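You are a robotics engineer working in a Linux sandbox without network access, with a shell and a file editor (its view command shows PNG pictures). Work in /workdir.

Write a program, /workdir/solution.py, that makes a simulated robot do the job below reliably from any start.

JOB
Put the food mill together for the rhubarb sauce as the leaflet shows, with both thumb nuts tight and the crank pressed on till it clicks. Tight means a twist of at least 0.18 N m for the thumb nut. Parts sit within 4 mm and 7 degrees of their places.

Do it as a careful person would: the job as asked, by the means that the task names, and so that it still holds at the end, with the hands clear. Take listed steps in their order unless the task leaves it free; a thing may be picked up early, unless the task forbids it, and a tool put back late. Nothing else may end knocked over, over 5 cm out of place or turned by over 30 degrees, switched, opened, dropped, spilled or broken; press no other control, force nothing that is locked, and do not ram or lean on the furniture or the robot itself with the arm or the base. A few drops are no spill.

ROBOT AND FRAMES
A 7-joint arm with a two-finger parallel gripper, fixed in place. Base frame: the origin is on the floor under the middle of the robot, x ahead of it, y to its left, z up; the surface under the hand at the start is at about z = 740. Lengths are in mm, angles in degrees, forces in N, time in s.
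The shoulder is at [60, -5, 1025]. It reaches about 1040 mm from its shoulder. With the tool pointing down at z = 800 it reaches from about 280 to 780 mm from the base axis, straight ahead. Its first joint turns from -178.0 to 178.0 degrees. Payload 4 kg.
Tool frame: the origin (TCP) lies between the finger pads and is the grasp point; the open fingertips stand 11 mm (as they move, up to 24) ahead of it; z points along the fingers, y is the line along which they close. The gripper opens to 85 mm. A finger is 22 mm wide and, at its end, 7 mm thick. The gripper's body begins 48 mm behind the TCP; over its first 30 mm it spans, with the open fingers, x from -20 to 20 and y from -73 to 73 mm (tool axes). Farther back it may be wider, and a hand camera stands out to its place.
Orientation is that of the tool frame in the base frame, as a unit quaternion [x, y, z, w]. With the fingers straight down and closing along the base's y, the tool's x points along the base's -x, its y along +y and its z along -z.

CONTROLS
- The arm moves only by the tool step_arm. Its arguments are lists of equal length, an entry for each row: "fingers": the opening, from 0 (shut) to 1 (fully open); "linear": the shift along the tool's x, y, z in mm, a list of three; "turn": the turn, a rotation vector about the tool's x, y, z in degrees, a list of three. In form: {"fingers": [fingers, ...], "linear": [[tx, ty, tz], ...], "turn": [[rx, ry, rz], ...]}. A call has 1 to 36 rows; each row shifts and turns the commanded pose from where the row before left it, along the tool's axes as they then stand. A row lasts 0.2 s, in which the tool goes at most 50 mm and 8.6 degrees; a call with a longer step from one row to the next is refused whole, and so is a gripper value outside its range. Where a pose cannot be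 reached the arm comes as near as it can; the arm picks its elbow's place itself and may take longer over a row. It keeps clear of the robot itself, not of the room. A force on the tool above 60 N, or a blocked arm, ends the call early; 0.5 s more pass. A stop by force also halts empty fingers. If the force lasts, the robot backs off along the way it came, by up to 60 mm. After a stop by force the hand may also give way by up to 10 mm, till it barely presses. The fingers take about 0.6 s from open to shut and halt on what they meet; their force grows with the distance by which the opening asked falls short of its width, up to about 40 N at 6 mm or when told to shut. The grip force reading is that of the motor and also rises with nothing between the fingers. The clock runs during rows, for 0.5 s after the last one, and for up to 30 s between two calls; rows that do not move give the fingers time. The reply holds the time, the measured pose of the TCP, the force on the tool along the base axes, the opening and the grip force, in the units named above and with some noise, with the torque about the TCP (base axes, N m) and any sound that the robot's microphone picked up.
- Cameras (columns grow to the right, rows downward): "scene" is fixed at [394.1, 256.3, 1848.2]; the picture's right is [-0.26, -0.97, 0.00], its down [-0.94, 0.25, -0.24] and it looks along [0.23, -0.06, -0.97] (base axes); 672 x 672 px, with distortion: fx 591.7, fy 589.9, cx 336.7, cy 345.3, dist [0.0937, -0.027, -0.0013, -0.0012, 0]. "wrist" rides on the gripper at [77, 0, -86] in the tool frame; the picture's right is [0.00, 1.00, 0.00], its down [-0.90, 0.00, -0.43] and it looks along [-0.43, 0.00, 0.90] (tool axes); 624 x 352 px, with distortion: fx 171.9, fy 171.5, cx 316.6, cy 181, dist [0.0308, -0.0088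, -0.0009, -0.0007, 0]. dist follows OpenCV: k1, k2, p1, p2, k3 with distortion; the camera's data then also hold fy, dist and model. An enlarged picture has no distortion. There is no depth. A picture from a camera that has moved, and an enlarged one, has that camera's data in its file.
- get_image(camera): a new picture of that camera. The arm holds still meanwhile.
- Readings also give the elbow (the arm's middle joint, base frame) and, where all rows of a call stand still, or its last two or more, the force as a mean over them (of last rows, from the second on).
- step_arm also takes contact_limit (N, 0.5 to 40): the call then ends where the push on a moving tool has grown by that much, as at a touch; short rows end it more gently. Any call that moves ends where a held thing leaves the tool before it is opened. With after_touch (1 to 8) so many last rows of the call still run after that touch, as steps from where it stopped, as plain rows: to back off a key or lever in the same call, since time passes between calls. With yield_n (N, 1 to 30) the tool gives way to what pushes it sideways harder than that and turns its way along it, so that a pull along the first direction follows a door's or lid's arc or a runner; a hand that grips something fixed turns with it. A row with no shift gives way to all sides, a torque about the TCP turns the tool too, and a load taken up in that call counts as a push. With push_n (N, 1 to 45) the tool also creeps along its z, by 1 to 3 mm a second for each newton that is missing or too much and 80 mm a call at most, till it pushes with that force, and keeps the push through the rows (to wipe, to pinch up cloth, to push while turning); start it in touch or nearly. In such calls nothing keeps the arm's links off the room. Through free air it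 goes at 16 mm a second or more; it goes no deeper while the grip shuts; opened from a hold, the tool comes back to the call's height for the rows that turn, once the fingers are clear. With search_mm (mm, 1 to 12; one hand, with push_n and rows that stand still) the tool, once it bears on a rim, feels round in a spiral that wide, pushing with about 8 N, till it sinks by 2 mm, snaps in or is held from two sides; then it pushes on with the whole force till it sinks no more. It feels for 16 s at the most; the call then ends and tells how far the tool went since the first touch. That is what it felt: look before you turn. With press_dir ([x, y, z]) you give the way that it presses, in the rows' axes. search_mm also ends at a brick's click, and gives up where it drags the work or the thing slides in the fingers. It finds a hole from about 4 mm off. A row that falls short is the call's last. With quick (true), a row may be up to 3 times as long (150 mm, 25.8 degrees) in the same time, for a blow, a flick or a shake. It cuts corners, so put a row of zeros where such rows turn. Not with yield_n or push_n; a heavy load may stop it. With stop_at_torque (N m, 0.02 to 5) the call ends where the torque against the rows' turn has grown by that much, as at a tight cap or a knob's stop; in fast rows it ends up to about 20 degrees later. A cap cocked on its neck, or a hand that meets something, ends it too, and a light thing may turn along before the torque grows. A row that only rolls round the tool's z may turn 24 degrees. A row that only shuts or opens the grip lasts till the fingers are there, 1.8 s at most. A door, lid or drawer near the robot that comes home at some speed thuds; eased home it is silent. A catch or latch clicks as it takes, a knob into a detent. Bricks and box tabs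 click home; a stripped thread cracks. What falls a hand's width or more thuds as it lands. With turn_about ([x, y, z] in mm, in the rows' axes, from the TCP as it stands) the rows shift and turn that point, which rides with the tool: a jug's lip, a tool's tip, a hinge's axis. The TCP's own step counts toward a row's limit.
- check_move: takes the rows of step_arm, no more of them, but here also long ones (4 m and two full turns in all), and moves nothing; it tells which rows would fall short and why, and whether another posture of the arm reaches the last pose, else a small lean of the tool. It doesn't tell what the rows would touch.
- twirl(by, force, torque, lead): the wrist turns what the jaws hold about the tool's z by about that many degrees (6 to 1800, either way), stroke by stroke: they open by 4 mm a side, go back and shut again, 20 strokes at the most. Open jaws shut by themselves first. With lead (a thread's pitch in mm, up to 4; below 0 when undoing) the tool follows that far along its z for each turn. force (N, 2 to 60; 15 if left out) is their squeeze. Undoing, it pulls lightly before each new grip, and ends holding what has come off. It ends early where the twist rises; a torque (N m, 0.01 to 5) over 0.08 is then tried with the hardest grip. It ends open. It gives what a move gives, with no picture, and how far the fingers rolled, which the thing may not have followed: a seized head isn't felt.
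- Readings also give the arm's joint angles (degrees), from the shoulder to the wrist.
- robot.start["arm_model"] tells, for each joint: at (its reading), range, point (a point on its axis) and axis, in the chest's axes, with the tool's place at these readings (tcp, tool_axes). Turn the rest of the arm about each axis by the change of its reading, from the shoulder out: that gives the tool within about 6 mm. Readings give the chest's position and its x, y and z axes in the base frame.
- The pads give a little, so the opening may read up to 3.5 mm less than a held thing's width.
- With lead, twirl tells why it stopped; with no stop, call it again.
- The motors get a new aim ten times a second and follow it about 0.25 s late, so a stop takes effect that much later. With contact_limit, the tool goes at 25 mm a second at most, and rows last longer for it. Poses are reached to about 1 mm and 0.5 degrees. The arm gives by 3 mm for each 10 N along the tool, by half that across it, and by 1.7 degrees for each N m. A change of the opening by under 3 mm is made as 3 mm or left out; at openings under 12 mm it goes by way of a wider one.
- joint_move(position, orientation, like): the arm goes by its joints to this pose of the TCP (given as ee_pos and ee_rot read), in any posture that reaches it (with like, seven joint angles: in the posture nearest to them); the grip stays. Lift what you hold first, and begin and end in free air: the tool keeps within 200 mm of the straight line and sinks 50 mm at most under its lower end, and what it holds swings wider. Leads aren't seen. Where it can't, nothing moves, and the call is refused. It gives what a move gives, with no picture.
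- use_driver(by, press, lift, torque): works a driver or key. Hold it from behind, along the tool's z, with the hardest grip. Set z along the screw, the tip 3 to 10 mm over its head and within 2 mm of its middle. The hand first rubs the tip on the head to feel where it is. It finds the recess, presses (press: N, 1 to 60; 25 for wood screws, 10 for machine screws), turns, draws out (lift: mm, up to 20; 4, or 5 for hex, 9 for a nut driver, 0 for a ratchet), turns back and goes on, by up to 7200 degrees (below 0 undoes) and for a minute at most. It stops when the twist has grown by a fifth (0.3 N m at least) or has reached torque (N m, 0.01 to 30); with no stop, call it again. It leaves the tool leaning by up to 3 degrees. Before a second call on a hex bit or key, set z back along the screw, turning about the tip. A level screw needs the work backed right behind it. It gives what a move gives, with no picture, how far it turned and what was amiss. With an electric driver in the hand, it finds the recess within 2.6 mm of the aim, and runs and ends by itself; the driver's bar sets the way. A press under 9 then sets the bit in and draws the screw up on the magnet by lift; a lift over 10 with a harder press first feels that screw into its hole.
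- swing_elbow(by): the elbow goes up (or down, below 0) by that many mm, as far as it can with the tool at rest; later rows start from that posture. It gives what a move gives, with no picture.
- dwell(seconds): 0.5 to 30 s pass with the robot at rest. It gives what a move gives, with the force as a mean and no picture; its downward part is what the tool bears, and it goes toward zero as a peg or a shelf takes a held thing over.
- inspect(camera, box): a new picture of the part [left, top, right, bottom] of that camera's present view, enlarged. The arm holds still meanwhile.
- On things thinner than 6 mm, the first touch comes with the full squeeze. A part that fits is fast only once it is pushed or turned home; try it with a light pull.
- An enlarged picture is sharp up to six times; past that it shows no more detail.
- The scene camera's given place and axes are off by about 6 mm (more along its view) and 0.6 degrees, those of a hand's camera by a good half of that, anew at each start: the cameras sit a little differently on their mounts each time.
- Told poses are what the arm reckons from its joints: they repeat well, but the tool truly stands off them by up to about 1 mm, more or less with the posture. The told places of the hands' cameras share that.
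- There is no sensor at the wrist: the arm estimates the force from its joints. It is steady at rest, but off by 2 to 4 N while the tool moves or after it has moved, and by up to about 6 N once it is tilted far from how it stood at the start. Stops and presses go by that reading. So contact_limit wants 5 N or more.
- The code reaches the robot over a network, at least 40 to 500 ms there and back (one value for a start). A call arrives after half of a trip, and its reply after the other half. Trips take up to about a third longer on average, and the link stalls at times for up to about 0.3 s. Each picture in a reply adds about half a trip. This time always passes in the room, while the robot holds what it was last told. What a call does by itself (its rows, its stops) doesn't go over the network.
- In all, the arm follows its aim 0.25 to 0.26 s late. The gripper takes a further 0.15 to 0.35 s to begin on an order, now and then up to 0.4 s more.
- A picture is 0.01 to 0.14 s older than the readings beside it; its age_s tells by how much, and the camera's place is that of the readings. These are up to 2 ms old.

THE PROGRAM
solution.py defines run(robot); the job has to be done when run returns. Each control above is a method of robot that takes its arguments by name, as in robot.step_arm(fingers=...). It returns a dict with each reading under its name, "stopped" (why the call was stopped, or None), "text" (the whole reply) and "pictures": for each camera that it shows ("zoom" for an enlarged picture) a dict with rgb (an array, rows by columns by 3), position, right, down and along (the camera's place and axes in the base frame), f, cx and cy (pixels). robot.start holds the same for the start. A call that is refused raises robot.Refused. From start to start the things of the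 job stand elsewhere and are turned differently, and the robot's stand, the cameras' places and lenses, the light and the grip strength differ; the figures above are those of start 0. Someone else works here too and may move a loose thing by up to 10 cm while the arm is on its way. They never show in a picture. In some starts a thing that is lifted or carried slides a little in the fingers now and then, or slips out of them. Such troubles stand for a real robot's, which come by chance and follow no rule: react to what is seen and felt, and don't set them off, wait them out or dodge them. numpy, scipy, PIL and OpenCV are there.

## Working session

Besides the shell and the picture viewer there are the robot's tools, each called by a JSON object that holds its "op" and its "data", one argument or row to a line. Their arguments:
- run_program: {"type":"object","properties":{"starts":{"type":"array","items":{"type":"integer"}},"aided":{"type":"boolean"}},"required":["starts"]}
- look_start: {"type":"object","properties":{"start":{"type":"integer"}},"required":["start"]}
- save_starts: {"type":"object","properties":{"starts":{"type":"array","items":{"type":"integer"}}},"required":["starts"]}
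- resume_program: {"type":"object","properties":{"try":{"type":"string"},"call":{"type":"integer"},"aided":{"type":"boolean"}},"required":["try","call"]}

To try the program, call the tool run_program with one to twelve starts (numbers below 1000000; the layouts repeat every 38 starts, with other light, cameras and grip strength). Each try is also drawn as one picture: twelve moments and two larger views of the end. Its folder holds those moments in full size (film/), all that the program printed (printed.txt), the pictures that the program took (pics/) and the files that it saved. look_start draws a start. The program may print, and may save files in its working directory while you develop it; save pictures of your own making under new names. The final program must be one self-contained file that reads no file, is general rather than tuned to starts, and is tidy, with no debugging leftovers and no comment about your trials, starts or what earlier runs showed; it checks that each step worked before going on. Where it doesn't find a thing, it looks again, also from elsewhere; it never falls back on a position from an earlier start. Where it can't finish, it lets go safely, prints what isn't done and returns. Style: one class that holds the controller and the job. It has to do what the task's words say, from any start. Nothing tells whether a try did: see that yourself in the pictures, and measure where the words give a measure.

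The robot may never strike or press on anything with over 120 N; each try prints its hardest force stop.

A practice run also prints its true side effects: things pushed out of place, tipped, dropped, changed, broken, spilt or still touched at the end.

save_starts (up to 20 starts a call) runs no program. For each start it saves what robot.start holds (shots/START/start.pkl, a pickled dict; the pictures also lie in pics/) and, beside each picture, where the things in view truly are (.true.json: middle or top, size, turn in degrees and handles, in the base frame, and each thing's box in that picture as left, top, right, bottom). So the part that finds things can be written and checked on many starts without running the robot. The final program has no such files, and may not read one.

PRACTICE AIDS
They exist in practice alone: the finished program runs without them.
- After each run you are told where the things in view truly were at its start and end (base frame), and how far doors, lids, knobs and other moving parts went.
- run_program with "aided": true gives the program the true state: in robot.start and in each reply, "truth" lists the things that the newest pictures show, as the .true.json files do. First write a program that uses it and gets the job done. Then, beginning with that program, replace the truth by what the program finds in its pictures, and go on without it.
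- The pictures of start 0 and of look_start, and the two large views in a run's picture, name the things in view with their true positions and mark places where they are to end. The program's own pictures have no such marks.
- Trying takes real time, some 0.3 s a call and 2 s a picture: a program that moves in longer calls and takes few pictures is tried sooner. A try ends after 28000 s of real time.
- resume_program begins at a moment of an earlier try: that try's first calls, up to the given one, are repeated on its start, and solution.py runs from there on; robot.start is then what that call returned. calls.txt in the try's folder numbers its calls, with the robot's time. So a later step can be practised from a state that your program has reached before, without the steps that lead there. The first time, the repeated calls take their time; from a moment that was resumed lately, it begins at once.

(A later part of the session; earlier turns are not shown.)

```bash
cd /workdir && cat src/f_find.py; sed -n 1,400p src/g_mill.py
```

```text
# ---------------------------------------------------------------- finding things on the table

WORK_AREA = np.array([[240, -480, BOARD], [1080, 750, BOARD]])
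TABLE_MIDDLE, TABLE_REACH = np.array([190, 250, 0]), np.array([405, 600, 50])  # from the parts board


def reproject(tiles, T, points, grain):
    """The tiles of one camera, joined as a camera in the same place with the pose T would see the points,
    at grain mm a pixel."""
    view = Record(**vars(tiles[0]) | dict(T=T, f=apply(inv(T), points)[:, 2].mean() / grain, centre=0, fields={}))
    pixels = project(view, points)
    view.centre, size = -pixels.min(0), np.ptp(pixels, axis=0).astype(int)
    view.rgb = np.zeros((size[1], size[0], 3), np.uint8)
    for tile in tiles:
        A, B = (np.array([[v.f, 0, v.centre[0]], [0, v.f, v.centre[1]], Z]) @ v.T[:3, :3].T for v in (view, tile))
        cv2.warpPerspective(tile.rgb, A @ np.linalg.inv(B), size, view.rgb, borderMode=cv2.BORDER_TRANSPARENT)
    return view


def plan_view(tiles):
    """The work area as from straight above, at 1.2 mm a pixel; open marks what is not yet accounted for."""
    view = reproject(tiles, frame(tiles[0].T[:3, 3], -X, -Z), WORK_AREA, 0.6)
    plan = shrunk(view, view.rgb, 0.5)
    unseen = cv2.erode(np.uint8(plan.rgb.max(2) == 0), dot(5))
    plan.open = 1 - cv2.dilate(unseen, dot(17))
    return plan


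def close_view(tiles, point, radius):
    eye = tiles[0].T
    T = frame(eye[:3, 3], eye[:3, 1], point - eye[:3, 3])
    diagonal = radius * (T[:3, 0] + T[:3, 1])
    return reproject(tiles, T, [point - diagonal, point + diagonal], 0.3 + radius / 800)


def sweep(kind, plan, turns, level, size):
    """Tries the thing in these turns all over the plan; gives the best (pose, score) in each square of that size."""
    steps, limit = np.arange(-size / 2, size / 2, 2.0), np.array(plan.rgb.shape[1::-1])[:, None] - 1
    maps = np.int16((plan.maps - 0.6 * plan.maps.mean(0, dtype=np.float32)) * plan.open)
    low, high = np.sort(on_level(plan, [[0, 0], limit[:, 0]], level), axis=0)[:, :2]
    trials = []
    for x, y in itertools.product(*[np.arange(a + size / 2, b + size / 2, size) for a, b in zip(low, high)]):
        for turn in turns:
            T = shifted(turn, [x, y, level])
            points, pixels, bins = stencil(plan, kind, T, 90)
            moves = (plan.f / (plan.T[2, 3] - points[:, 2]))[:, None, None] * steps
            index = np.clip(np.round(pixels[..., None] - moves), 0, limit).astype(int)
            score = sum(maps[k, v, u[-1]:u[0] + 1][:, u - u[-1]] for k, (u, v) in zip(bins, index))
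            row, column = np.unravel_index(score.argmax(), score.shape)
            trials.append((shifted(T, [steps[row], steps[column], 0]), score.max() / (len(bins) + 8)))
    return trials


def blobs(kind, plan, count):
    """Where the plan has patches that look most like this small part, and how much so, up to 1."""
    r, g, b = colours = log_colours(plan.rgb)
    if kind is SPRING:
        likeness = goldness(plan.rgb, 7)
    elif kind is NUT:
        ground = log_colours(cv2.medianBlur(plan.rgb, 61))
        duller = np.clip(ground.std(0) - colours.std(0), 0, 0.1) * 10
        darker = np.clip((ground - colours).mean(0), -0.1, 0.7)
        likeness = cv2.morphologyEx(np.maximum(duller * (darker + 0.3), darker - 0.3), cv2.MORPH_CLOSE, dot(5))
        likeness = cv2.morphologyEx(cv2.morphologyEx(likeness * plan.open, cv2.MORPH_OPEN, dot(7)),
                                    cv2.MORPH_TOPHAT, dot(35))
    else:
        likeness = np.clip(np.minimum(r - g, r - 2 * g + b) - 0.35, 0, 0.3) / 0.3
    likeness, found = cv2.GaussianBlur(likeness * plan.open, (0, 0), 20 if kind is PADDLE else 5), []
    while len(found) < count and likeness.max() > 0.03:
        _, value, _, pixel = cv2.minMaxLoc(likeness)
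        found.append((on_level(plan, pixel, BOARD + 9), value))
        cv2.circle(likeness, pixel, int(kind.radius * 0.7) + 8, 0, -1)
    return found


def leads(kind, plan, count, boards):
    """Where to look closer for things of this kind: (middle, turns to try, leeway, merit) each."""
    if kind.name in ("paddle", "crank", "spring", "thumb nut"):
        for point, likeness in blobs(kind, plan, 2 * count + 1):
            yield point + (kind is PADDLE) * 33 * Z, rest_turns(kind), 6 + kind.radius / 2, min(likeness, 0.4)
        return
    for pan_board in boards if kind is LEG else ():
        for holder in HOLDERS:
            yield apply(pan_board.T, holder + LEG.middle), [pose()], 10, 0.1
    yaws = {"leaflet": range(-30, 31, 2), "parts board": range(-14, 15, 2), "bridge": range(0, 180, 4)}.get(kind.name)
    level = TABLE if kind.radius > 150 or kind is STAND else BOARD + 7 * (kind is BRIDGE)
    searches = [sweep(kind, plan, [spin(yaw) for yaw in yaws or [0]], level, 50 if kind is LEG else 310)]
    if kind is LEG:
        searches.append(sweep(kind, plan, [spin(yaw) @ spin(90, Y) for yaw in range(0, 180, 6)], BOARD + 3, 310))
    for trials in searches:
        for T, _ in distinct(kind, trials, count + 2, (25, 360)):
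            turns = [spin(a) @ pose(turn=rotvec(T)) for a in range(-3, 4)]
            yield apply(T, kind.middle), turns if yaws or kind is LEG else rest_turns(kind), 10, 0


def candidates(kind, tiles, plan, count, boards):
    """Things in the pictures that may be of this kind."""
    found = []
    for point, turns, window, merit in leads(kind, plan, count, boards):
        view = close_view(tiles, point, kind.radius + window + 8)
        T, share = recognise(kind, view, point, turns, window)[0]
        rivals = [mismatch(kind, T, other.T)[0] < 12 + kind.radius / 3 for other in found]
        if share > 0.4 and all(other.merit < share + merit for other in itertools.compress(found, rivals)):
            found = [other for other, rival in zip(found, rivals) if not rival]
            found.append(Record(kind=kind, T=T, merit=share + merit, sure=share > 0.68, views=[view], fitted=False))
        if sum(thing.sure for thing in found) >= count and kind is not NUT:
            break
    return found


def strike_out(plan, points, radius):
    for pixel in np.round(project(plan, points)).astype(int).tolist():
        cv2.circle(plan.open, pixel, radius, 0, -1)


# ---------------------------------------------------------------- the controller and the job

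class FoodMill:
    """Finds the parts, plans holds and paths, and assembles the mill.  A step that goes wrong raises
    RuntimeError; it is then begun anew from what the cameras show."""

    def __init__(self, robot):
        self.robot, self.reply = robot, robot.start
        self.aim, self.asked_opening = self.tool, 85.0
        self.lenses = robot.start["pictures"]
        self.wrist_mount = inv(self.tool) @ self.camera_pose(self.lenses["wrist"])
        self.corrections = {"wrist": np.eye(4), "scene": np.eye(4)}
        self.things, self.refuted = [], []
        self.held, self.in_hand = None, None
        self.wall, self.clicked = -320.0, False

    # ------------------------------------------------------------ what stands where

    def fitted(self, kind):
        return [t for t in self.things if t.kind is kind and t.fitted]

    def loose(self, kind):
        return [t for t in self.things if t.kind is kind and not t.fitted and t is not self.held]

    def forget(self, *things):
        self.things = [t for t in self.things if all(t is not other for other in things)]

    @property
    def mill(self):
        """The part by which the whole mill is best seen."""
        return (self.fitted(BRIDGE) or self.fitted(PAN) or self.fitted(STAND))[0]

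    def move_mill(self, D):
        for thing in self.things:
            if thing.fitted:
                thing.T = D @ thing.T

    def places(self, step):
        """The poses that the step's part may take; in a far mill the bridge must point somewhat at the robot."""
        base = self.fitted(step.base)[0].T
        if step.base is not STAND:
            base = pose(base[:3, 3], rotvec(self.fitted(PAN)[0].T))
        poses, span = [base @ pose(step.at, yaw * Z) for yaw in step.yaws], (base[:3, 3] - SHOULDER) * [1, 1, 0]
        return [T for T in poses if step.kind is not PAN or norm(span) < 665 or abs(T[:3, 0] @ unit(span)) > 0.3]

    # ------------------------------------------------------------ moving

    @property
    def tool(self):
        return pose(self.reply["ee_pos"], Rotation.from_quat(self.reply["ee_rot"]).as_rotvec(degrees=True))

    @property
    def opening(self):
        return float(np.clip(self.reply["width"], 0, 85))

    def note(self, reply, aim):
        """Takes in the reply to a move that was to end at aim; tells why it stopped early, if it did."""
        self.reply = reply
        self.clicked |= any(sound in str(reply.get("heard")) for sound in ("snap", "click"))
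        self.aim = self.tool if reply["stopped"] or aim is None else aim
        return reply["stopped"]

    def follow(self, poses, **options):
        """One row for each pose."""
        pivot = pose(options.get("turn_about", (0, 0, 0)))
        for first in range(0, len(poses), 36):
            chunk = poses[first:first + 36]
            steps = [inv(A @ pivot) @ B @ pivot for A, B in zip([self.aim] + chunk, chunk)]
            stopped = self.note(self.robot.step_arm(
                fingers=[self.asked_opening / 85] * len(steps), linear=[D[:3, 3].round(4).tolist() for D in steps],
                turn=[rotvec(D).round(4).tolist() for D in steps], **options), chunk[-1])
            if stopped:
                return stopped
        return None

    def glide(self, goal, speed=100.0, **options):
        """Goes straight to the goal at speed mm a second."""
        D = inv(self.aim) @ goal
        n = int(max(norm(D[:3, 3]) / (0.2 * speed), norm(rotvec(D)) / 8)) + 1
        return self.follow([between(self.aim, goal, (i + 1) / n) for i in range(n)], **options)

    def set_fingers(self, opening):
        self.asked_opening = float(opening)
        self.follow([self.aim] * 2)

    def obstacles(self, without=None):
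        """Points all over the things; a tall part that was only faintly seen is given a wide berth."""
        things = [t for t in self.things if t is not without and t is not self.held]
        clouds = [apply(t.T, t.kind.shape.cloud) for t in things]
        clouds += [WIDE_BERTH + apply(t.T, t.kind.middle) * [1, 1, 0] for t in things
                   if (t.kind is LEG or t.kind is PADDLE) and not t.sure]
        return cKDTree(np.concatenate(clouds + [np.zeros((1, 3))]))

    def load(self):
        return apply(self.in_hand, self.held.kind.shape.cloud[::3]) if self.held else None

    def clearance(self, T, opening, obstacles, load=None):
        """The least gap, up to 35, between the room and the hand at T with the points load in it."""
        gripper = hand(round(opening))
        corners = np.r_[apply(T, np.r_[gripper.cloud, CAMERA_BOX.cloud]), [wrist_of(T) - 70 * Y]]
        points = apply(inv(T), obstacles.data)
        points = points[(np.abs(points - [30, 0, -130]) < [105, 110, 190]).all(1)]
        gap = min(35, *corners.min(0)[1:] - [self.wall, TABLE], box_gap(np.r_[gripper.boxes, CAMERA_BOX.boxes], points))
        if load is not None:
            points = apply(T, load)
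            gap = min(gap, points[:, 2].min() - TABLE, obstacles.query(points, distance_upper_bound=35)[0].min())
        return gap

    def raised(self, T, level):
        """T lifted to the level, away from a near wall, and drawn in toward the shoulder as far as that takes."""
        lift = max(level - T[2, 3], 0)
        room = min(T[1, 3] - 30, wrist_of(T)[1]) - self.wall
        T = shifted(T, [0, np.clip(110 - room, 0, max(lift - 24, 0) / 2), lift])
        for _ in range(40):
            span = wrist_of(T) - SHOULDER
            if posture(T) is not None or norm(span[:2]) < 300:
                break
            T = shifted(T, -8 * unit(span * [1, 1, 0]))
        return T

    def route(self, goal):
        """Poses that lead to the goal through free air when the joints go evenly from one to the next."""
        obstacles, load = self.obstacles(), self.load()
        ends = [(T[:3, 3], self.clearance(T, self.opening, obstacles, load)) for T in (self.tool, goal)]

        def free(A, qa, B, qb):
            offset = A[:3, 3] - tool_at(qa)[:3, 3]
            for s in spread(max(np.abs(qb - qa).max() * 3, norm(B[:3, 3] - A[:3, 3])), 14):
                T = shifted(tool_at(qa + s * (qb - qa)), (1 - s) * offset)
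                need = min(margin, *[gap - 3 + margin / 200 * norm(T[:3, 3] - at) for at, gap in ends])
                if self.clearance(T, self.opening, obstacles, load) < need:
                    return False
            return True

        def ladder(T, q):
            rungs = [self.raised(T, level) for level in range(840, 1200, 50) if level > T[2, 3] + 15]
            rungs.append(self.raised(pose([520, 60, 1100], rotvec(T)), 1110))
            return [(T, q)] + [(P, up) for P in rungs if (up := posture(P)) is not None and free(T, q, P, up)]

        start, end = (self.tool, np.array(self.reply["joint angles"])), (goal, posture(goal))
        if end[1] is None:
            raise RuntimeError("the hand cannot reach there")
        for margin in (25 if self.held else 33, 15, 8):
            if free(*start, *end):
                return [goal]
            pairs = itertools.product(ladder(*start), ladder(*end))
            for a, b in sorted(pairs, key=lambda pair: sum((T[2, 3] - TABLE) ** 2 for T, _ in pair)):
                if free(*a, *b):
                    return [T for T, _ in (a, b) if T is not start[0] and T is not goal] + [goal]
        raise RuntimeError("no free way for the hand")

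    def swing(self, T, q):
        """Goes by the joints to the pose T in the posture q, in halves where the way bends much or is refused.
        A part is carried slowly, row by row."""
        now = np.array(self.reply["joint angles"])
        A, half, B = (tool_at(now + s * (q - now)) for s in (0, 0.5, 1))
        if norm((half - (A + B) / 2)[:3, 3]) > 40 or self.held and np.abs(q - now).max() > 90:
            self.swing(half, (now + q) / 2)
            return self.swing(T, q)
        rows = int(max(norm((B - A)[:3, 3]) / 16, np.abs(q - now).sum() / 8))
        if self.held and rows > 1:
            errors = inv(A) @ self.aim, inv(B) @ T
            poses = [tool_at(now + s * (q - now)) @ between(*errors, s) for s in np.linspace(0, 1, rows + 2)[1:]]
            if stopped := self.follow(poses):
                raise RuntimeError(stopped)
        try:
            stopped = self.note(self.robot.joint_move(
                position=T[:3, 3].tolist(), orientation=Rotation.from_matrix(T[:3, :3]).as_quat().tolist(),
                like=q.tolist()), T)
        except self.robot.Refused:
            stopped = self.glide(T, contact_limit=15)
        left = np.abs(q - self.reply["joint angles"]).max()
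        if stopped or norm(T[:3, 3] - self.tool[:3, 3]) > 10 or left > max(40, 0.8 * np.abs(q - now).max()):
            raise RuntimeError(stopped or "the arm did not get there")

    def travel(self, goal):
        for T in self.route(goal):
            self.swing(T, posture(T))
        self.note(self.robot.dwell(seconds=0.5), self.aim)

    def rise(self):
        """Takes the hand straight up till it and its load are in free air."""
        obstacles, load = self.obstacles(), self.load()
        poses = []
        for height in range(8, 130, 8):
            poses.append(self.raised(self.aim, self.aim[2, 3] + height) if height > 16 else shifted(self.aim, height * Z))
            if height > 30 and self.clearance(poses[-1], self.opening, obstacles, load) > 16:
                break
        if stopped := self.follow(poses):
            raise RuntimeError(stopped)

    def park(self):
        """Takes the arm out of the scene camera's way."""
        high = self.raised(self.tool, 1000)
        if self.tool[2, 3] < 980 and posture(high) is not None:
            self.travel(high)
        self.travel(pose([40, 340, 1060], 95 * Z) @ spin(180, X))

    # ------------------------------------------------------------ looking

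    @staticmethod
    def camera_pose(picture):
        return frame(picture["position"], picture["down"], picture["along"])

    def eye(self, camera, tool=None):
        told = (self.camera_pose(self.lenses[camera]) if camera == "scene"
                else (self.tool if tool is None else tool) @ self.wrist_mount)
        return told @ self.corrections[camera]

    def enlarge(self, camera, low, high):
        picture = self.robot.inspect(camera=camera, box=[int(v) for v in (*low, *high)])["pictures"]["zoom"]
        return Record(rgb=picture["rgb"], T=self.camera_pose(picture) @ self.corrections[camera], f=picture["f"],
                      centre=np.array([picture["cx"], picture["cy"]]), camera=camera, fields={},
                      doubt=0.25 if camera == "wrist" else 1.5, others=[(hand(round(self.opening)), self.tool)])

    def zoom(self, camera, points, margin):
        """An enlarged view of the points with a margin round them."""
        lens = self.lenses[camera]
        local = apply(inv(self.eye(camera)), np.reshape(points, (-1, 3)))
        flat = np.clip(local / np.maximum(local[:, 2:], 20), -2, 2) * [1, 1, 0] + Z
        matrix = np.array([[lens["f"], 0, lens["cx"]], [0, lens.get("fy", lens["f"]), lens["cy"]], Z])
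        pixels = cv2.projectPoints(flat, 0 * Z, 0 * Z, matrix, np.array(lens.get("dist", [0] * 5), float))[0][:, 0]
        pad, size = margin * lens["f"] / max(local[:, 2].mean(), 20), lens["rgb"].shape[1::-1]
        low, high = np.clip(pixels.min(0) - pad, 0, size), np.clip(pixels.max(0) + pad, 0, size)
        if (high - low).min() < 8:
            raise RuntimeError(f"the {camera} camera cannot see there")
        return self.enlarge(camera, low, high)

    def tiles(self, camera):
        """Enlarged views that together cover what the camera sees of the work area."""
        lens = self.lenses[camera]
        size = np.array(lens["rgb"].shape[1::-1])
        whole = Record(T=self.eye(camera), f=lens["f"], centre=np.array([lens["cx"], lens["cy"]]))
        for cell in itertools.product(range(4), repeat=2):
            low, high = (np.clip(np.add(cell, k) * size / 4 + 4 * k - 2, 0, size) for k in (0, 1))
            ground = on_level(whole, list(itertools.product(*zip(low, high))), BOARD)
            if (ground.max(0) > WORK_AREA[0] - 1).all() and (ground.min(0) < WORK_AREA[1] + 1).all():
                yield self.enlarge(camera, low, high)

    def find(self, kind, count, tiles, plan):
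        """The likeliest things of this kind in the pictures; a place that has misled before counts for less."""
        def merit(thing):
            return thing.merit - 0.2 * sum(t.kind is kind and mismatch(kind, t.T, thing.T)[0] < 15 for t in self.refuted)

        return sorted(candidates(kind, tiles, plan, count, self.loose(PAN_BOARD)), key=merit, reverse=True)[:count]

    def find_setting(self, tiles, plan):
        """Finds the leaflet, the two boards, the wall beside them, and the stand."""
        for leaflet in self.find(LEAFLET, 1, tiles, plan):
            self.forget(*self.loose(LEAFLET))
            self.things.append(leaflet)
            strike_out(plan, apply(leaflet.T, LEAFLET.shape.cloud), 14)
        boards = sorted(self.find(PARTS_BOARD, 2, tiles, plan), key=lambda t: t.T[1, 3])
        if len(boards) == 2 and boards[1].T[1, 3] - boards[0].T[1, 3] > 400:
            self.forget(*self.loose(PARTS_BOARD), *self.loose(PAN_BOARD))
            for thing, kind in zip(boards, (PARTS_BOARD, PAN_BOARD)):
                thing.kind, thing.T = kind, fit(kind, levelled(thing.T, TABLE), thing.views,
                                                (20, 20, 0.01, 0.001, 0.001, 2), (25, 15, 10, 5, 3, 2, 1.2))[0]
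            self.things += boards
            self.wall = boards[0].T[1, 3] - 300
        for seen in self.find(STAND, 1, tiles, plan):
            if not self.fitted(STAND):
                seen.fitted = True
                self.things.append(seen)
            old = self.fitted(STAND)[0].T
            new = pose([*seen.T[:2, 3], old[2, 3]], rotvec(old)) @ spin(wrap(rotvec(inv(old) @ seen.T)[2], 120))
            if seen.sure and max(mismatch(STAND, new, old)) > 4:
                self.move_mill(new @ inv(old))

    def survey(self, camera="scene", only=None):
        """Looks over the table for all the things that are not yet in the mill, or for one kind only."""
        if camera == "scene":
            self.park()
        tiles = list(self.tiles(camera))
        plan = plan_view(tiles)
        if only is None:
            self.find_setting(tiles, plan)
        ground = on_level(plan, np.argwhere(plan.open[::5, ::5])[:, ::-1] * 5, BOARD)
        covered = hidden(hand(round(self.opening)), *(apply(inv(self.tool), p) for p in (ground, plan.T[:3, 3])))
        for parts_board in self.loose(PARTS_BOARD):
            covered |= (np.abs(ground - parts_board.T[:3, 3] - TABLE_MIDDLE) > TABLE_REACH).any(1)
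        strike_out(plan, ground[covered], 4)
        for thing in self.things:
            if thing.fitted or thing.kind is LEAFLET or only and thing.kind is not only and thing.kind.radius < 150:
                strike_out(plan, apply(thing.T, thing.kind.shape.cloud), 14 if thing.kind is LEAFLET else 5)
        for kind, count in INVENTORY:
            old = self.loose(kind)
            count += len(old) - sum(t.kind is kind for t in self.things)
            for pan_board in self.loose(PAN_BOARD) if kind is NUT else ():
                strike_out(plan, apply(pan_board.T, HOLDERS + 10 * Z), 10)
            if count and (only or kind) is kind:
                found = self.find(kind, count, tiles, plan)
                found += [t for t in old if all(mismatch(kind, t.T, new.T)[0] > 35 for new in found)]
                self.forget(*old)
                for thing in found[:count]:
                    self.things.append(thing)
                    strike_out(plan, apply(thing.T, kind.shape.cloud), 4)

    def spot(self, kind):
        """A loose part of this kind; if none is known it is sought with the scene camera, then with the hand's."""
        if not self.loose(kind):
            self.survey()
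        for x, y in ((430, 420), (600, 330), (600, -20), (430, -20)):
            if not self.loose(kind):
                self.travel(pose([x, y, 1060], -12 * Y) @ spin(180, X))
                self.survey("wrist", kind)
        if not self.loose(kind):
            raise RuntimeError(f"the {kind.name} is nowhere to be seen")
        return self.loose(kind)[0]

    def screens(self, part, eye, tool):
        """The things that may stand between the eye and the part, with their poses."""
        middle, out = apply(part.T, part.kind.middle), []
        for thing in self.things:
            T = tool @ self.in_hand if thing is self.held else thing.T
            aside = norm(np.cross(apply(T, thing.kind.middle) - middle, unit(eye - middle)))
            if thing is not part and thing.kind.radius < 150 and aside < thing.kind.radius + part.kind.radius:
                out.append((thing.kind.shape, T))
        return out

    def view_of(self, part, camera="wrist", margin=12):
        least = (45 if camera == "scene" else 30) - part.kind.radius
        view = self.zoom(camera, apply(part.T, part.kind.shape.cloud[::5]), max(margin, least))
        view.others += self.screens(part, view.T[:3, 3], self.tool)
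        return view

    def outlook(self, part):
        """A pose of the hand that shows much of the part, from another side than its views so far."""
        kind, obstacles, load = part.kind, self.obstacles(), self.load()
        middle = apply(part.T, kind.middle)
        base = pose(middle, bearing(middle - SHOULDER) * Z)
        ahead, options = 85 + 0.9 * kind.radius + (2 * self.held.kind.radius if self.held else 0), []
        for lean, roll, aside in itertools.product((0, 15, 30, 45), range(-135, 136, 45), (-0.4, 0, 0.4)):
            T = base @ spin(-lean, Y) @ spin(roll) @ spin(180, X) @ pose([-45 - 50 * bool(self.held), aside * ahead, -ahead])
            q = posture(T)
            if q is not None:
                sight = self.eye("wrist", T)[:3, 3] - middle
                apart = min([angle_between(sight, v.T[:3, 3] - middle) for v in part.views], default=35)
                options.append((0.5 * lean + np.abs(q - self.reply["joint angles"]).max() / 8 + 3 * max(32 - apart, 0)
                                + abs(angle_between(sight, Z) - 20), T))
        best = (np.inf, None)
        for cost, T in sorted(options, key=lambda option: option[0]):
            if cost < best[0] and self.clearance(T, self.opening, obstacles, load) > 20:
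                eye = self.eye("wrist", T)[:3, 3]
                seen = len(contours(kind.shape, part.T, eye, self.screens(part, eye, T))[0])
                cost += 100 * (1 - seen / len(contours(kind.shape, part.T, eye)[0]))
                best = min(best, (cost, T), key=lambda option: option[0])
        if best[1] is None:
            raise RuntimeError(f"no place from which to look at the {kind.name}")
        return best[1]

    def look_at(self, *parts):
        """Takes two views of each of the parts, which stand close together, with the hand's camera."""
        for part in parts:
            part.views = []
        for _ in range(2):
            self.travel(self.outlook(parts[0]))
            for part in parts:
                part.views.append(self.view_of(part))

    def measure(self, part, search=False, level=False):
        """The part's pose in its views, or None if it is not there.  With search, every way in which it
        may lie is tried; with level, it is known to stand upright at its old height."""
        kind, middle = part.kind, apply(part.T, part.kind.middle)
        slack = (10, 10, 1 if kind is STAND else 0.02, 0.02, 0.02, 10) if level else (10,) * 6

        def best_of(guesses):
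            return max((fit(kind, levelled(T, part.T[2, 3]) if level else T, part.views, slack, reaches)
                        for T in guesses for reaches in ((6, 5, 4, 3, 2, 1.2, 0.8), (2, 1.5, 1, 0.8))),
                       key=lambda pair: pair[1])

        T, share = best_of([part.T])
        for turns, enough in ((rest_turns, 0.75 if kind.radius > 20 else 1), (all_turns, kind.proof * (not part.fitted))):
            if search and share < enough:
                T, share = best_of([T] + [guess for view in part.views
                                          for guess, _ in recognise(kind, view, middle, turns(kind), 14)])
        if tilt_of(T) < (7 if kind.radius < 20 else 1.5):
            T = with_axis(T @ pose(kind.middle), Z) @ pose(-kind.middle)
        return T if share > kind.proof else None

    def locate(self, kind):
        for _ in range(3):
            part = self.spot(kind)
            self.look_at(part)
            T = self.measure(part, search=True)
            self.forget(part)
            if T is not None:
                part.T, part.sure = T, True
                self.things.append(part)
                return part
            self.refuted.append(part)
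            self.survey()
        raise RuntimeError(f"the {kind.name} is not where it seems to be")

    def locate_mill(self):
        """Measures where the mill stands, and the paddle in it, which has some play."""
        for _ in range(3):
            if self.fitted(STAND):
```

```bash
cd /workdir && sed -n 400,820p src/g_mill.py
```

```text
            if self.fitted(STAND):
                mill = self.mill
                self.look_at(mill, *self.fitted(PADDLE))
                T = self.measure(mill, search=True, level=True)
                if T is not None:
                    turn = wrap(rotvec(inv(mill.T) @ T)[2], mill.kind.period)
                    self.move_mill(with_axis(pose(T[:3, 3], rotvec(mill.T)), Z) @ spin(turn) @ inv(mill.T))
                    for paddle in self.fitted(PADDLE):
                        if (T := self.measure(paddle, level=True)) is not None:
                            paddle.T = T
                    return
            self.survey()
        raise RuntimeError("the mill is not to be seen on its stand")

    def calibrate_cameras(self):
        """Works out how the cameras sit on their mounts, with the sieve's holes as the target."""
        self.survey()
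        disc = self.spot(DISC)
        sightings, obstacles = [(self.view_of(disc, "scene"), disc.T)], self.obstacles()
        for roll, lean, at in ((135, 0, (20, 0, 200)), (70, 30, (40, 0, 130)), (45, 0, (20, 30, 100)),
                               (-45, 0, (20, 0, 90)), (-70, 30, (40, 0, 130)), (-135, 0, (20, -50, 160))):
            middle = apply(disc.T, DISC.middle)
            poses = [pose(middle, bearing(middle - SHOULDER) * Z) @ spin(-lean - more, Y) @ spin(roll) @ spin(180, X)
                     @ pose(-back * Z - at) for back in (0, 40) for more in (0, -10, 10, 20, 30)]
            poses = [T for T in poses if posture(T) is not None and self.clearance(T, self.opening, obstacles) > 30]
            if poses:
                self.travel(poses[0])
                leeway = 70 if len(sightings) == 1 else 25
                view = self.view_of(disc, margin=leeway)
                T, share = recognise(DISC, view, middle, rest_turns(DISC), leeway)[0]
                if len(sightings) == 1:
                    if share < 0.55:
                        self.refuted.append(disc)
                        raise RuntimeError("the sieve disc is not where it seems to be")
                    offset = (T - disc.T)[:3, 3] * [1, 1, 0]
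                    for thing in self.things:
                        thing.T = shifted(thing.T, offset)
                    obstacles = self.obstacles()
                sightings.append((view, T))
        corrections = calibrate(sightings, disc.T)
        if corrections is None:
            raise RuntimeError("the views of the sieve disc do not agree")
        self.park()
        self.corrections, self.things = corrections, []

    def check_mill(self):
        """Looks from where the hand is whether the mill still stands where it stood."""
        mill, view = self.mill, self.view_of(self.mill)
        view.doubt = 0.01
        T, share = max((fit(mill.kind, mill.T, [view], (5, 5, 0.01, 0.001, 0.001, 3), reaches)
                        for reaches in ((5, 3, 2, 1.2, 0.8), (1.5, 1, 0.8))), key=lambda pair: pair[1])
        return share > 0.4 and max(mismatch(mill.kind, T, mill.T)) < 2.5

    def holding(self):
        return self.opening > max(self.held.grip.width - 7, 1.0)

    def see_hold(self):
        """Makes sure that the part is in the fingers, and measures how it sits there; tells whether it could."""
        part, kind = self.held, self.held.kind
        if not self.holding():
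            raise RuntimeError(f"the {kind.name} is not in the fingers")
        part.T = self.tool @ self.in_hand
        view, pads = self.view_of(part), self.tool @ pose(14 * Z)
        view.doubt = 0.01
        if kind is BOWL or kind is PAN:
            slack = (0.1, 1, 2, 4, 6, 3)
        else:
            slack = (0.03, 0.05, 2, 0.2, 0.3 if kind.radius < 20 else 6, 1)
        starts = [pads @ pose(slide * Z, swing * Y) @ inv(pads) @ part.T
                  for slide, swing in ((0, 0), (4, 0), (8, 0), (0, -8), (0, 8))]
        fits = [fit(kind, T, [view], slack, (3, 2, 1.2, 0.8, 0.5), part.T, pads) for T in starts]
        T, share = max(fits, key=lambda pair: pair[1] + 0.02 * (pair is fits[0]))
        if share > 0.45:
            part.T, self.in_hand = T, inv(self.tool) @ T
        return share > 0.45

    def check_hold(self):
        if not self.see_hold():
            name = self.held.kind.name
            self.set_down()
            raise RuntimeError(f"the {name} did not sit in the fingers as it should")

    # ------------------------------------------------------------ taking and setting down

    def ease(self, T, opening, retreat, obstacles, gap=0.8, roll=0):
        """The cost of working with the hand at T, rolling on by roll and leaving by retreat; inf where it cannot."""
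        poses = [shifted(T, s * retreat) for s in (0, 0.25, 0.5, 1)]
        postures = [posture(P) for P in poses]
        if any(q is None for q in postures) or np.ptp(postures, axis=0).max() > 40 or postures[0][6] - roll < -165:
            return np.inf
        room = min(self.clearance(P, opening, obstacles) for P in poses)
        if room < gap:
            return np.inf
        stretch = max(norm(wrist_of(P) - SHOULDER) for P in poses)
        return (lean_cost(T) + max(stretch - 705, 0) + 4 * max(3 - room, 0) + max(abs(postures[0][6]) - 110, 0) / 5
                + max(30 - postures[0][5], 0))

    def best_goal(self, goals, G, width, rise, obstacles, twists=(0,)):
        """The (cost, index) of the goal at which a part in the hold G is most easily set down and twisted."""
        best = (np.inf, None)
        for i, goal in enumerate(goals):
            cost = lean_cost(goal @ G)
            for twist in twists:
                if cost < best[0] - 1:
                    cost = max(cost, self.ease(goal @ spin(-twist) @ G, width + 12, rise * Z, obstacles,
                                               roll=1.3 * (max(twists) - twist)))
            if cost < best[0] - 1:
                best = (cost, i)
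        return best

    def plan_hold(self, part, grips, goals, rise, twists=(0,)):
        """The easiest grip that takes the part from where it lies to one of the goals, or None."""
        kind, obstacles, placings = part.kind, self.obstacles(part), {}
        options = [(g.cost + lean_cost(T @ g.G) + lean_cost(goals[0] @ g.G), T, g)
                   for T in like_poses(kind, part.T) for g in grips]
        best = (np.inf, None, None)
        for least, T, g in sorted(options, key=lambda option: option[0]):
            T = T @ g.G
            if least >= best[0] - 1:
                break
            if tilt_of(T) < 95 or box_gap(hand(round(g.width + 6)).boxes, apply(inv(g.G), kind.shape.cloud)) < 1.2:
                continue
            cost = g.cost + self.ease(T, g.width + 13, -45 * T[:3, 2], obstacles, 1.2)
            if cost < best[0]:
                G = g.G if kind.period else spin(-bearing(g.G[:3, 1])) @ g.G
                key = tuple(G.round(1).ravel())
                if key not in placings:
                    placings[key] = self.best_goal(goals, G, g.width, rise, obstacles, twists)[0]
                if cost + placings[key] < best[0]:
                    best = (cost + placings[key], T @ inv(G), Record(**vars(g) | {"G": G}))
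        if best[2]:
            part.T = best[1]
        return best[2]

    def take(self, part, grip):
        kind = part.kind
        self.set_fingers(grip.width + 13)
        self.travel(part.T @ grip.G @ pose(-45 * Z))
        view = self.view_of(part)
        view.doubt = 0.01
        T, share = fit(kind, part.T, [view], (1, 1, 0.03, 0.01, 0.01, 0.01), (2, 1.2, 0.8))
        if share < kind.proof - 0.1:
            raise RuntimeError(f"the {kind.name} is no longer where it was")
        part.T = T
        if self.glide(T @ grip.G, 25, contact_limit=9):
            raise RuntimeError(f"the fingers met something on their way to the {kind.name}")
        in_hand = inv(self.tool) @ T
        in_hand[1, 3] -= (in_hand @ grip.G)[1, 3]
        self.set_fingers(0)
        self.held, self.in_hand, part.grip, part.tries = part, in_hand, grip, 0
        self.rise()
        self.check_hold()

    def let_go(self):
        part = self.held
        part.T = self.tool @ self.in_hand
        self.set_fingers(part.grip.width + 12)
        self.held = None
        if part.kind is BOWL or part.kind is PAN:
            self.glide(self.aim @ pose(-45 * Z), 60)
        else:
            self.rise()

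    def free_spots(self, part):
        """Points on the boards that are well away from edges and other things."""
        points = self.obstacles(part).data
        clutter = cKDTree(points[points[:, 2] > BOARD + 2, :2])
        grid = [[x, y, 8] for x in range(-100, 101, 25) for y in range(-80, 81, 20)]
        spots = np.reshape([apply(t.T, grid) for t in self.loose(PARTS_BOARD) + self.loose(PAN_BOARD)], (-1, 3))
        room = clutter.query(spots[:, :2])[0]
        cost = (np.abs(np.linalg.norm((spots - SHOULDER)[:, :2], axis=1) - 540) / 4 - np.minimum(room, 110)
                + np.linalg.norm(spots - part.T[:3, 3], axis=1) / 20)
        chosen = []
        for i in np.argsort(cost):
            if room[i] > part.kind.radius + 15 and all(norm(spots[i] - other) > 90 for other in chosen):
                chosen.append(spots[i])
        return chosen[:3]

    def rests(self, part):
        """Lists of poses in which the part can be left on a board: upright, then on its side, top to the robot."""
        kind, spots = part.kind, self.free_spots(part)
        if not spots:
            raise RuntimeError(f"no room to set the {kind.name} down")
        upright = [(spot, spin(yaw)) for spot in spots for yaw in range(0, 360, 20)]
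        sides = ([spin(-90) @ spin(80, X), spin(90) @ spin(-80, X)] if kind is CRANK else
                 [spin(-90, Y) @ spin(roll) for roll in (90, 270)] if kind.radius < 45 else [])
        lying = [(spot, spin(bearing(spot - SHOULDER) + yaw) @ side)
                 for spot in spots for yaw in (-15, -45, 15, -75) for side in sides]
        return [[resting(kind, *pair) for pair in pairs] for pairs in (upright, lying) if pairs]

    def set_down(self):
        """Leaves the held part on a board; by feel alone if it cannot be seen how it sits in the fingers."""
        part = self.held
        for goals in self.rests(part):
            index = self.best_goal(goals, part.grip.G, part.grip.width, 40, self.obstacles())[1]
            if index is not None:
                self.travel(shifted(goals[index], 35 * Z) @ inv(self.in_hand))
                for height, speed in ((5, 25), (-0.6, 6)) if self.see_hold() else ((0, 10),):
                    if self.glide(shifted(goals[index], height * Z) @ inv(self.in_hand), speed, contact_limit=7):
                        break
                return self.let_go()
        raise RuntimeError(f"no way to set the {part.kind.name} down")

    def pick(self, step):
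        """Gets the step's part into a hold that suits its place, setting it down anew on the way if need be."""
        kind = step.kind
        for _ in range(4):
            part = self.locate(kind)
            grip = self.plan_hold(part, fitting_grips(kind), self.places(step), step.clear + 20, twists_of(kind))
            if grip:
                return self.take(part, grip)
            grips = (self.plan_hold(part, righting_grips(kind), goals, 40) for goals in self.rests(part))
            if not (grip := next(filter(None, grips), None)):
                break
            self.take(part, grip)
            self.set_down()
        raise RuntimeError(f"no way to take hold of the {kind.name}")

    # ------------------------------------------------------------ the job

    def insert(self, step):
        """Lowers the held part into its place, and feels for the way in where it meets a rim."""
        kind, grip = step.kind, self.held.grip
        index = self.best_goal(self.places(step), grip.G, grip.width, step.clear + 18, self.obstacles(), twists_of(kind))[1]
        if index is None:
            self.set_down()
            raise RuntimeError(f"this hold on the {kind.name} no longer suits its place")

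        def over(height):
            return self.places(step)[index] @ pose(height * Z) @ inv(self.in_hand)

        def gap():
            return (self.tool @ self.in_hand - self.places(step)[index])[2, 3]

        self.travel(over(step.clear + 18))
        if not self.check_mill():
            self.locate_mill()
            self.travel(over(step.clear + 18))
        self.check_hold()
        self.glide(over(step.clear + 12), 25)
        self.clicked = False
        if not self.glide(over(step.entry + 4), 20, contact_limit=8):
            self.glide(over(-2), 6, contact_limit=7)
        for aside in [0 * X] + [r * heading(a) for r in (1.2, 2.4) for a in (0, 180, 60, 240, 120, 300)]:
            if not 2.5 < gap() < step.entry + 5 or not self.holding():
                break
            self.follow([over(gap() + 1.5), shifted(over(gap() + 2), aside)])
            self.glide(shifted(over(-2), aside), 6, contact_limit=8)
        if gap() > 2.5 or not self.holding():
            raise RuntimeError(f"the {kind.name} did not go in")

    def twist(self, axis, angle):
        """Turns the hand clockwise about the upright through the point axis, following the thread;
        gives the angle that it came to."""
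        start, turns = self.aim, np.linspace(0, angle, int(abs(angle) / 8.4) + 2)[1:]
        self.follow([pose(axis - THREAD_PITCH * a / 360 * Z, -a * Z) @ pose(-axis) @ start for a in turns],
                    turn_about=apply(inv(start), axis).round(3).tolist())
        return -rotvec(self.aim @ inv(start))[2]

    def start_thread(self, nut):
        """Circles the held nut on the stud's tip under a light push, so that it is sure to catch, and turns it on."""
        seat = shifted(self.aim, np.clip(self.reply["contact_force"][2] - 5, -4, 4) * 0.3 * Z)
        self.follow([seat] + [shifted(seat, 1.2 * heading(a)) for a in range(0, 400, 30)] + [seat] * 2)
        nut.turned = self.twist((seat @ self.in_hand)[:3, 3], max(twists_of(NUT)))

    def stroke(self, nut, start, angle):
        """One turn of a nut and back.  Gives the twist that it took: the fall in torque as the fingers open."""
        def torque():
            lever = np.cross(axis - self.reply["ee_pos"], self.reply["contact_force"]) / 1000
            return self.reply["ft_torque"][2] - lever[2]

        axis = nut.T[:3, 3]
        if norm((self.tool - start)[:2, 3]) > 0.9 or not np.allclose(self.aim, start, atol=0.01):
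            self.swing(start, posture(start))
        self.set_fingers(21 if angle > 45 else 0)
        if self.opening < 22.6 and self.reply["gripper_force"] < 5 or self.opening < 18:
            raise RuntimeError("the thumb nut is not between the fingers")
        angle = self.twist(axis, angle)
        nut.turned += angle
        loaded = torque()
        self.set_fingers(37)
        taken = loaded - torque()
        self.twist(axis, -angle)
        return taken

    def plan_strokes(self, nut):
        """The pose from which the hand turns the nut, and how far it can turn from there."""
        obstacles, goals = self.obstacles(nut), [nut.T @ spin(yaw) for yaw in range(0, 360, 15)]
        for sweep in (120, 90, 60):
            plans = [(*self.best_goal(goals, g.G, 25, 30, obstacles, range(0, sweep + 1, 30)), g)
                     for g in stem_grips(10 * Z, 25, (5, 2), 40, [0])]
            _, index, grip = min(plans, key=lambda plan: plan[0] + plan[2].cost)
            if index is not None:
                return goals[index] @ grip.G, sweep
        raise RuntimeError("no way to turn the thumb nut")

    def tighten(self, nut, level):
        """Runs the nut down to the level in long strokes, then goes on in short ones till it takes the full twist."""
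        nut.T = pose([*nut.T[:2, 3], level])
        start, sweep = self.plan_strokes(nut)
        self.set_fingers(37)
        self.travel(shifted(start, 30 * Z))
        if self.glide(start, 25, contact_limit=9):
            raise RuntimeError("the fingers met something on their way to the thumb nut")
        taken, hard = 0, 0
        for _ in range(THREAD_TURNS * 360 // sweep + 30):
            left = THREAD_TURNS * 360 - nut.turned
            taken = self.stroke(nut, start, min(14 + 4 * hard, 40) if taken > SEATED else np.clip(left, 30, sweep))
            hard += taken > SEATED and left < sweep
            if taken > TIGHT - 0.01 * np.clip(hard - 3, 0, 6):
                return self.rise()
        raise RuntimeError("the thumb nut does not come tight")

    def press(self, crank):
        """Presses on the crank's hub with the shut fingers, harder and harder, till it clicks."""
        obstacles = self.obstacles()
        poses = [crank.T @ g.G @ pose(9 * np.sign(g.pitch) * X) for g in stem_grips(18 * Z, 0, [0], 20, range(0, 360, 30))]
        cost, T = min(((self.ease(shifted(T, 4 * Z), 0, 26 * Z, obstacles), T) for T in poses), key=lambda pair: pair[0])
        if cost == np.inf:
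            raise RuntimeError("no way to press on the crank")
        self.set_fingers(0)
        self.travel(shifted(T, 30 * Z))
        self.glide(shifted(T, 3 * Z), 25, contact_limit=8)
        while not self.clicked and self.reply["contact_force"][2] < 48 and self.tool[2, 3] > T[2, 3] - 12:
            if self.glide(shifted(self.aim, -2 * Z), 10):
                break
        self.rise()
        if not self.clicked:
            raise RuntimeError("the crank did not click")

    def confirm(self, part, goals):
        """Looks whether the part sits at one of the goals."""
        kind = part.kind
        part.T = min(goals, key=lambda goal: norm(rotvec(inv(goal) @ part.T)))
        self.look_at(part)
        T = self.measure(part)
        if T is None and (T := self.measure(part, search=True)) is None:
            self.forget(part)
            raise RuntimeError(f"the {kind.name} is not to be seen in its place")
        distance, angle = mismatch(kind, T, part.T)
        if kind is NUT:
            distance = norm((T - part.T)[:2, 3]) - 2
        part.fitted = distance < 3.8 and angle < (6.5 if kind.radius > 20 else 20)
        if kind is not BRIDGE or not part.fitted:
            part.T = T
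        if not part.fitted:
            raise RuntimeError(f"the {kind.name} does not sit right")

    def do_step(self, step):
        kind = step.kind
        if self.held and self.held.tries > 1:
            self.set_down()
        self.locate_mill()
        part = next((t for t in self.fitted(kind) if t.step is step), None)
        if not part:
            if not self.held:
                self.pick(step)
            part = self.held
            part.step, part.tries, part.turned = step, part.tries + 1, 0
            self.insert(step)
            if kind is NUT:
                self.start_thread(part)
            self.let_go()
        sunk = THREAD_PITCH * min(part.turned / 360, THREAD_TURNS)
        self.confirm(part, [shifted(T, -sunk * Z) for T in self.places(step)])
        if kind is NUT:
            level = self.places(step)[0][2, 3] - THREAD_PITCH * THREAD_TURNS - 0.5
            self.tighten(part, level)
            self.confirm(part, [part.T])
            if part.T[2, 3] > level + 2:
                part.turned = 360 * (THREAD_TURNS - (part.T[2, 3] - level - 1) / THREAD_PITCH)
                raise RuntimeError("the thumb nut is not down on the bridge")
        if kind is CRANK and not self.clicked:
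            self.press(part)

    def recover(self):
        """Frees the hand after something went wrong, and looks where things are if a part was lost."""
        lost = self.held and not self.holding()
        if lost:
            self.forget(self.held)
            self.held = None
        if not self.held and self.asked_opening < self.opening - 1:
            self.set_fingers(min(self.opening + 12, 85))
        self.rise()
        if lost:
            self.survey()

    def persist(self, action, *arguments):
        """Tries the action a few times; tells whether it came off."""
        for attempt in range(6):
            try:
                if attempt:
                    self.recover()
                action(*arguments)
                return True
            except (RuntimeError, self.robot.Refused) as trouble:
                print(f"Setback: {trouble}")
        return False

    def withdraw(self):
        if self.held:
            self.set_down()
        self.park()

    def assemble(self):
        to_do = list(STEPS)
        if all(self.persist(action) for action in (self.calibrate_cameras, self.survey, self.locate_mill)):
            while to_do and self.persist(self.do_step, to_do[0]):
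                to_do.pop(0)
        if to_do:
            self.persist(self.recover)
        self.persist(self.withdraw)
        print("Not done: " + ", ".join(s.kind.name for s in to_do) if to_do else "The food mill is put together.")


def run(robot):
    FoodMill(robot).assemble()
```

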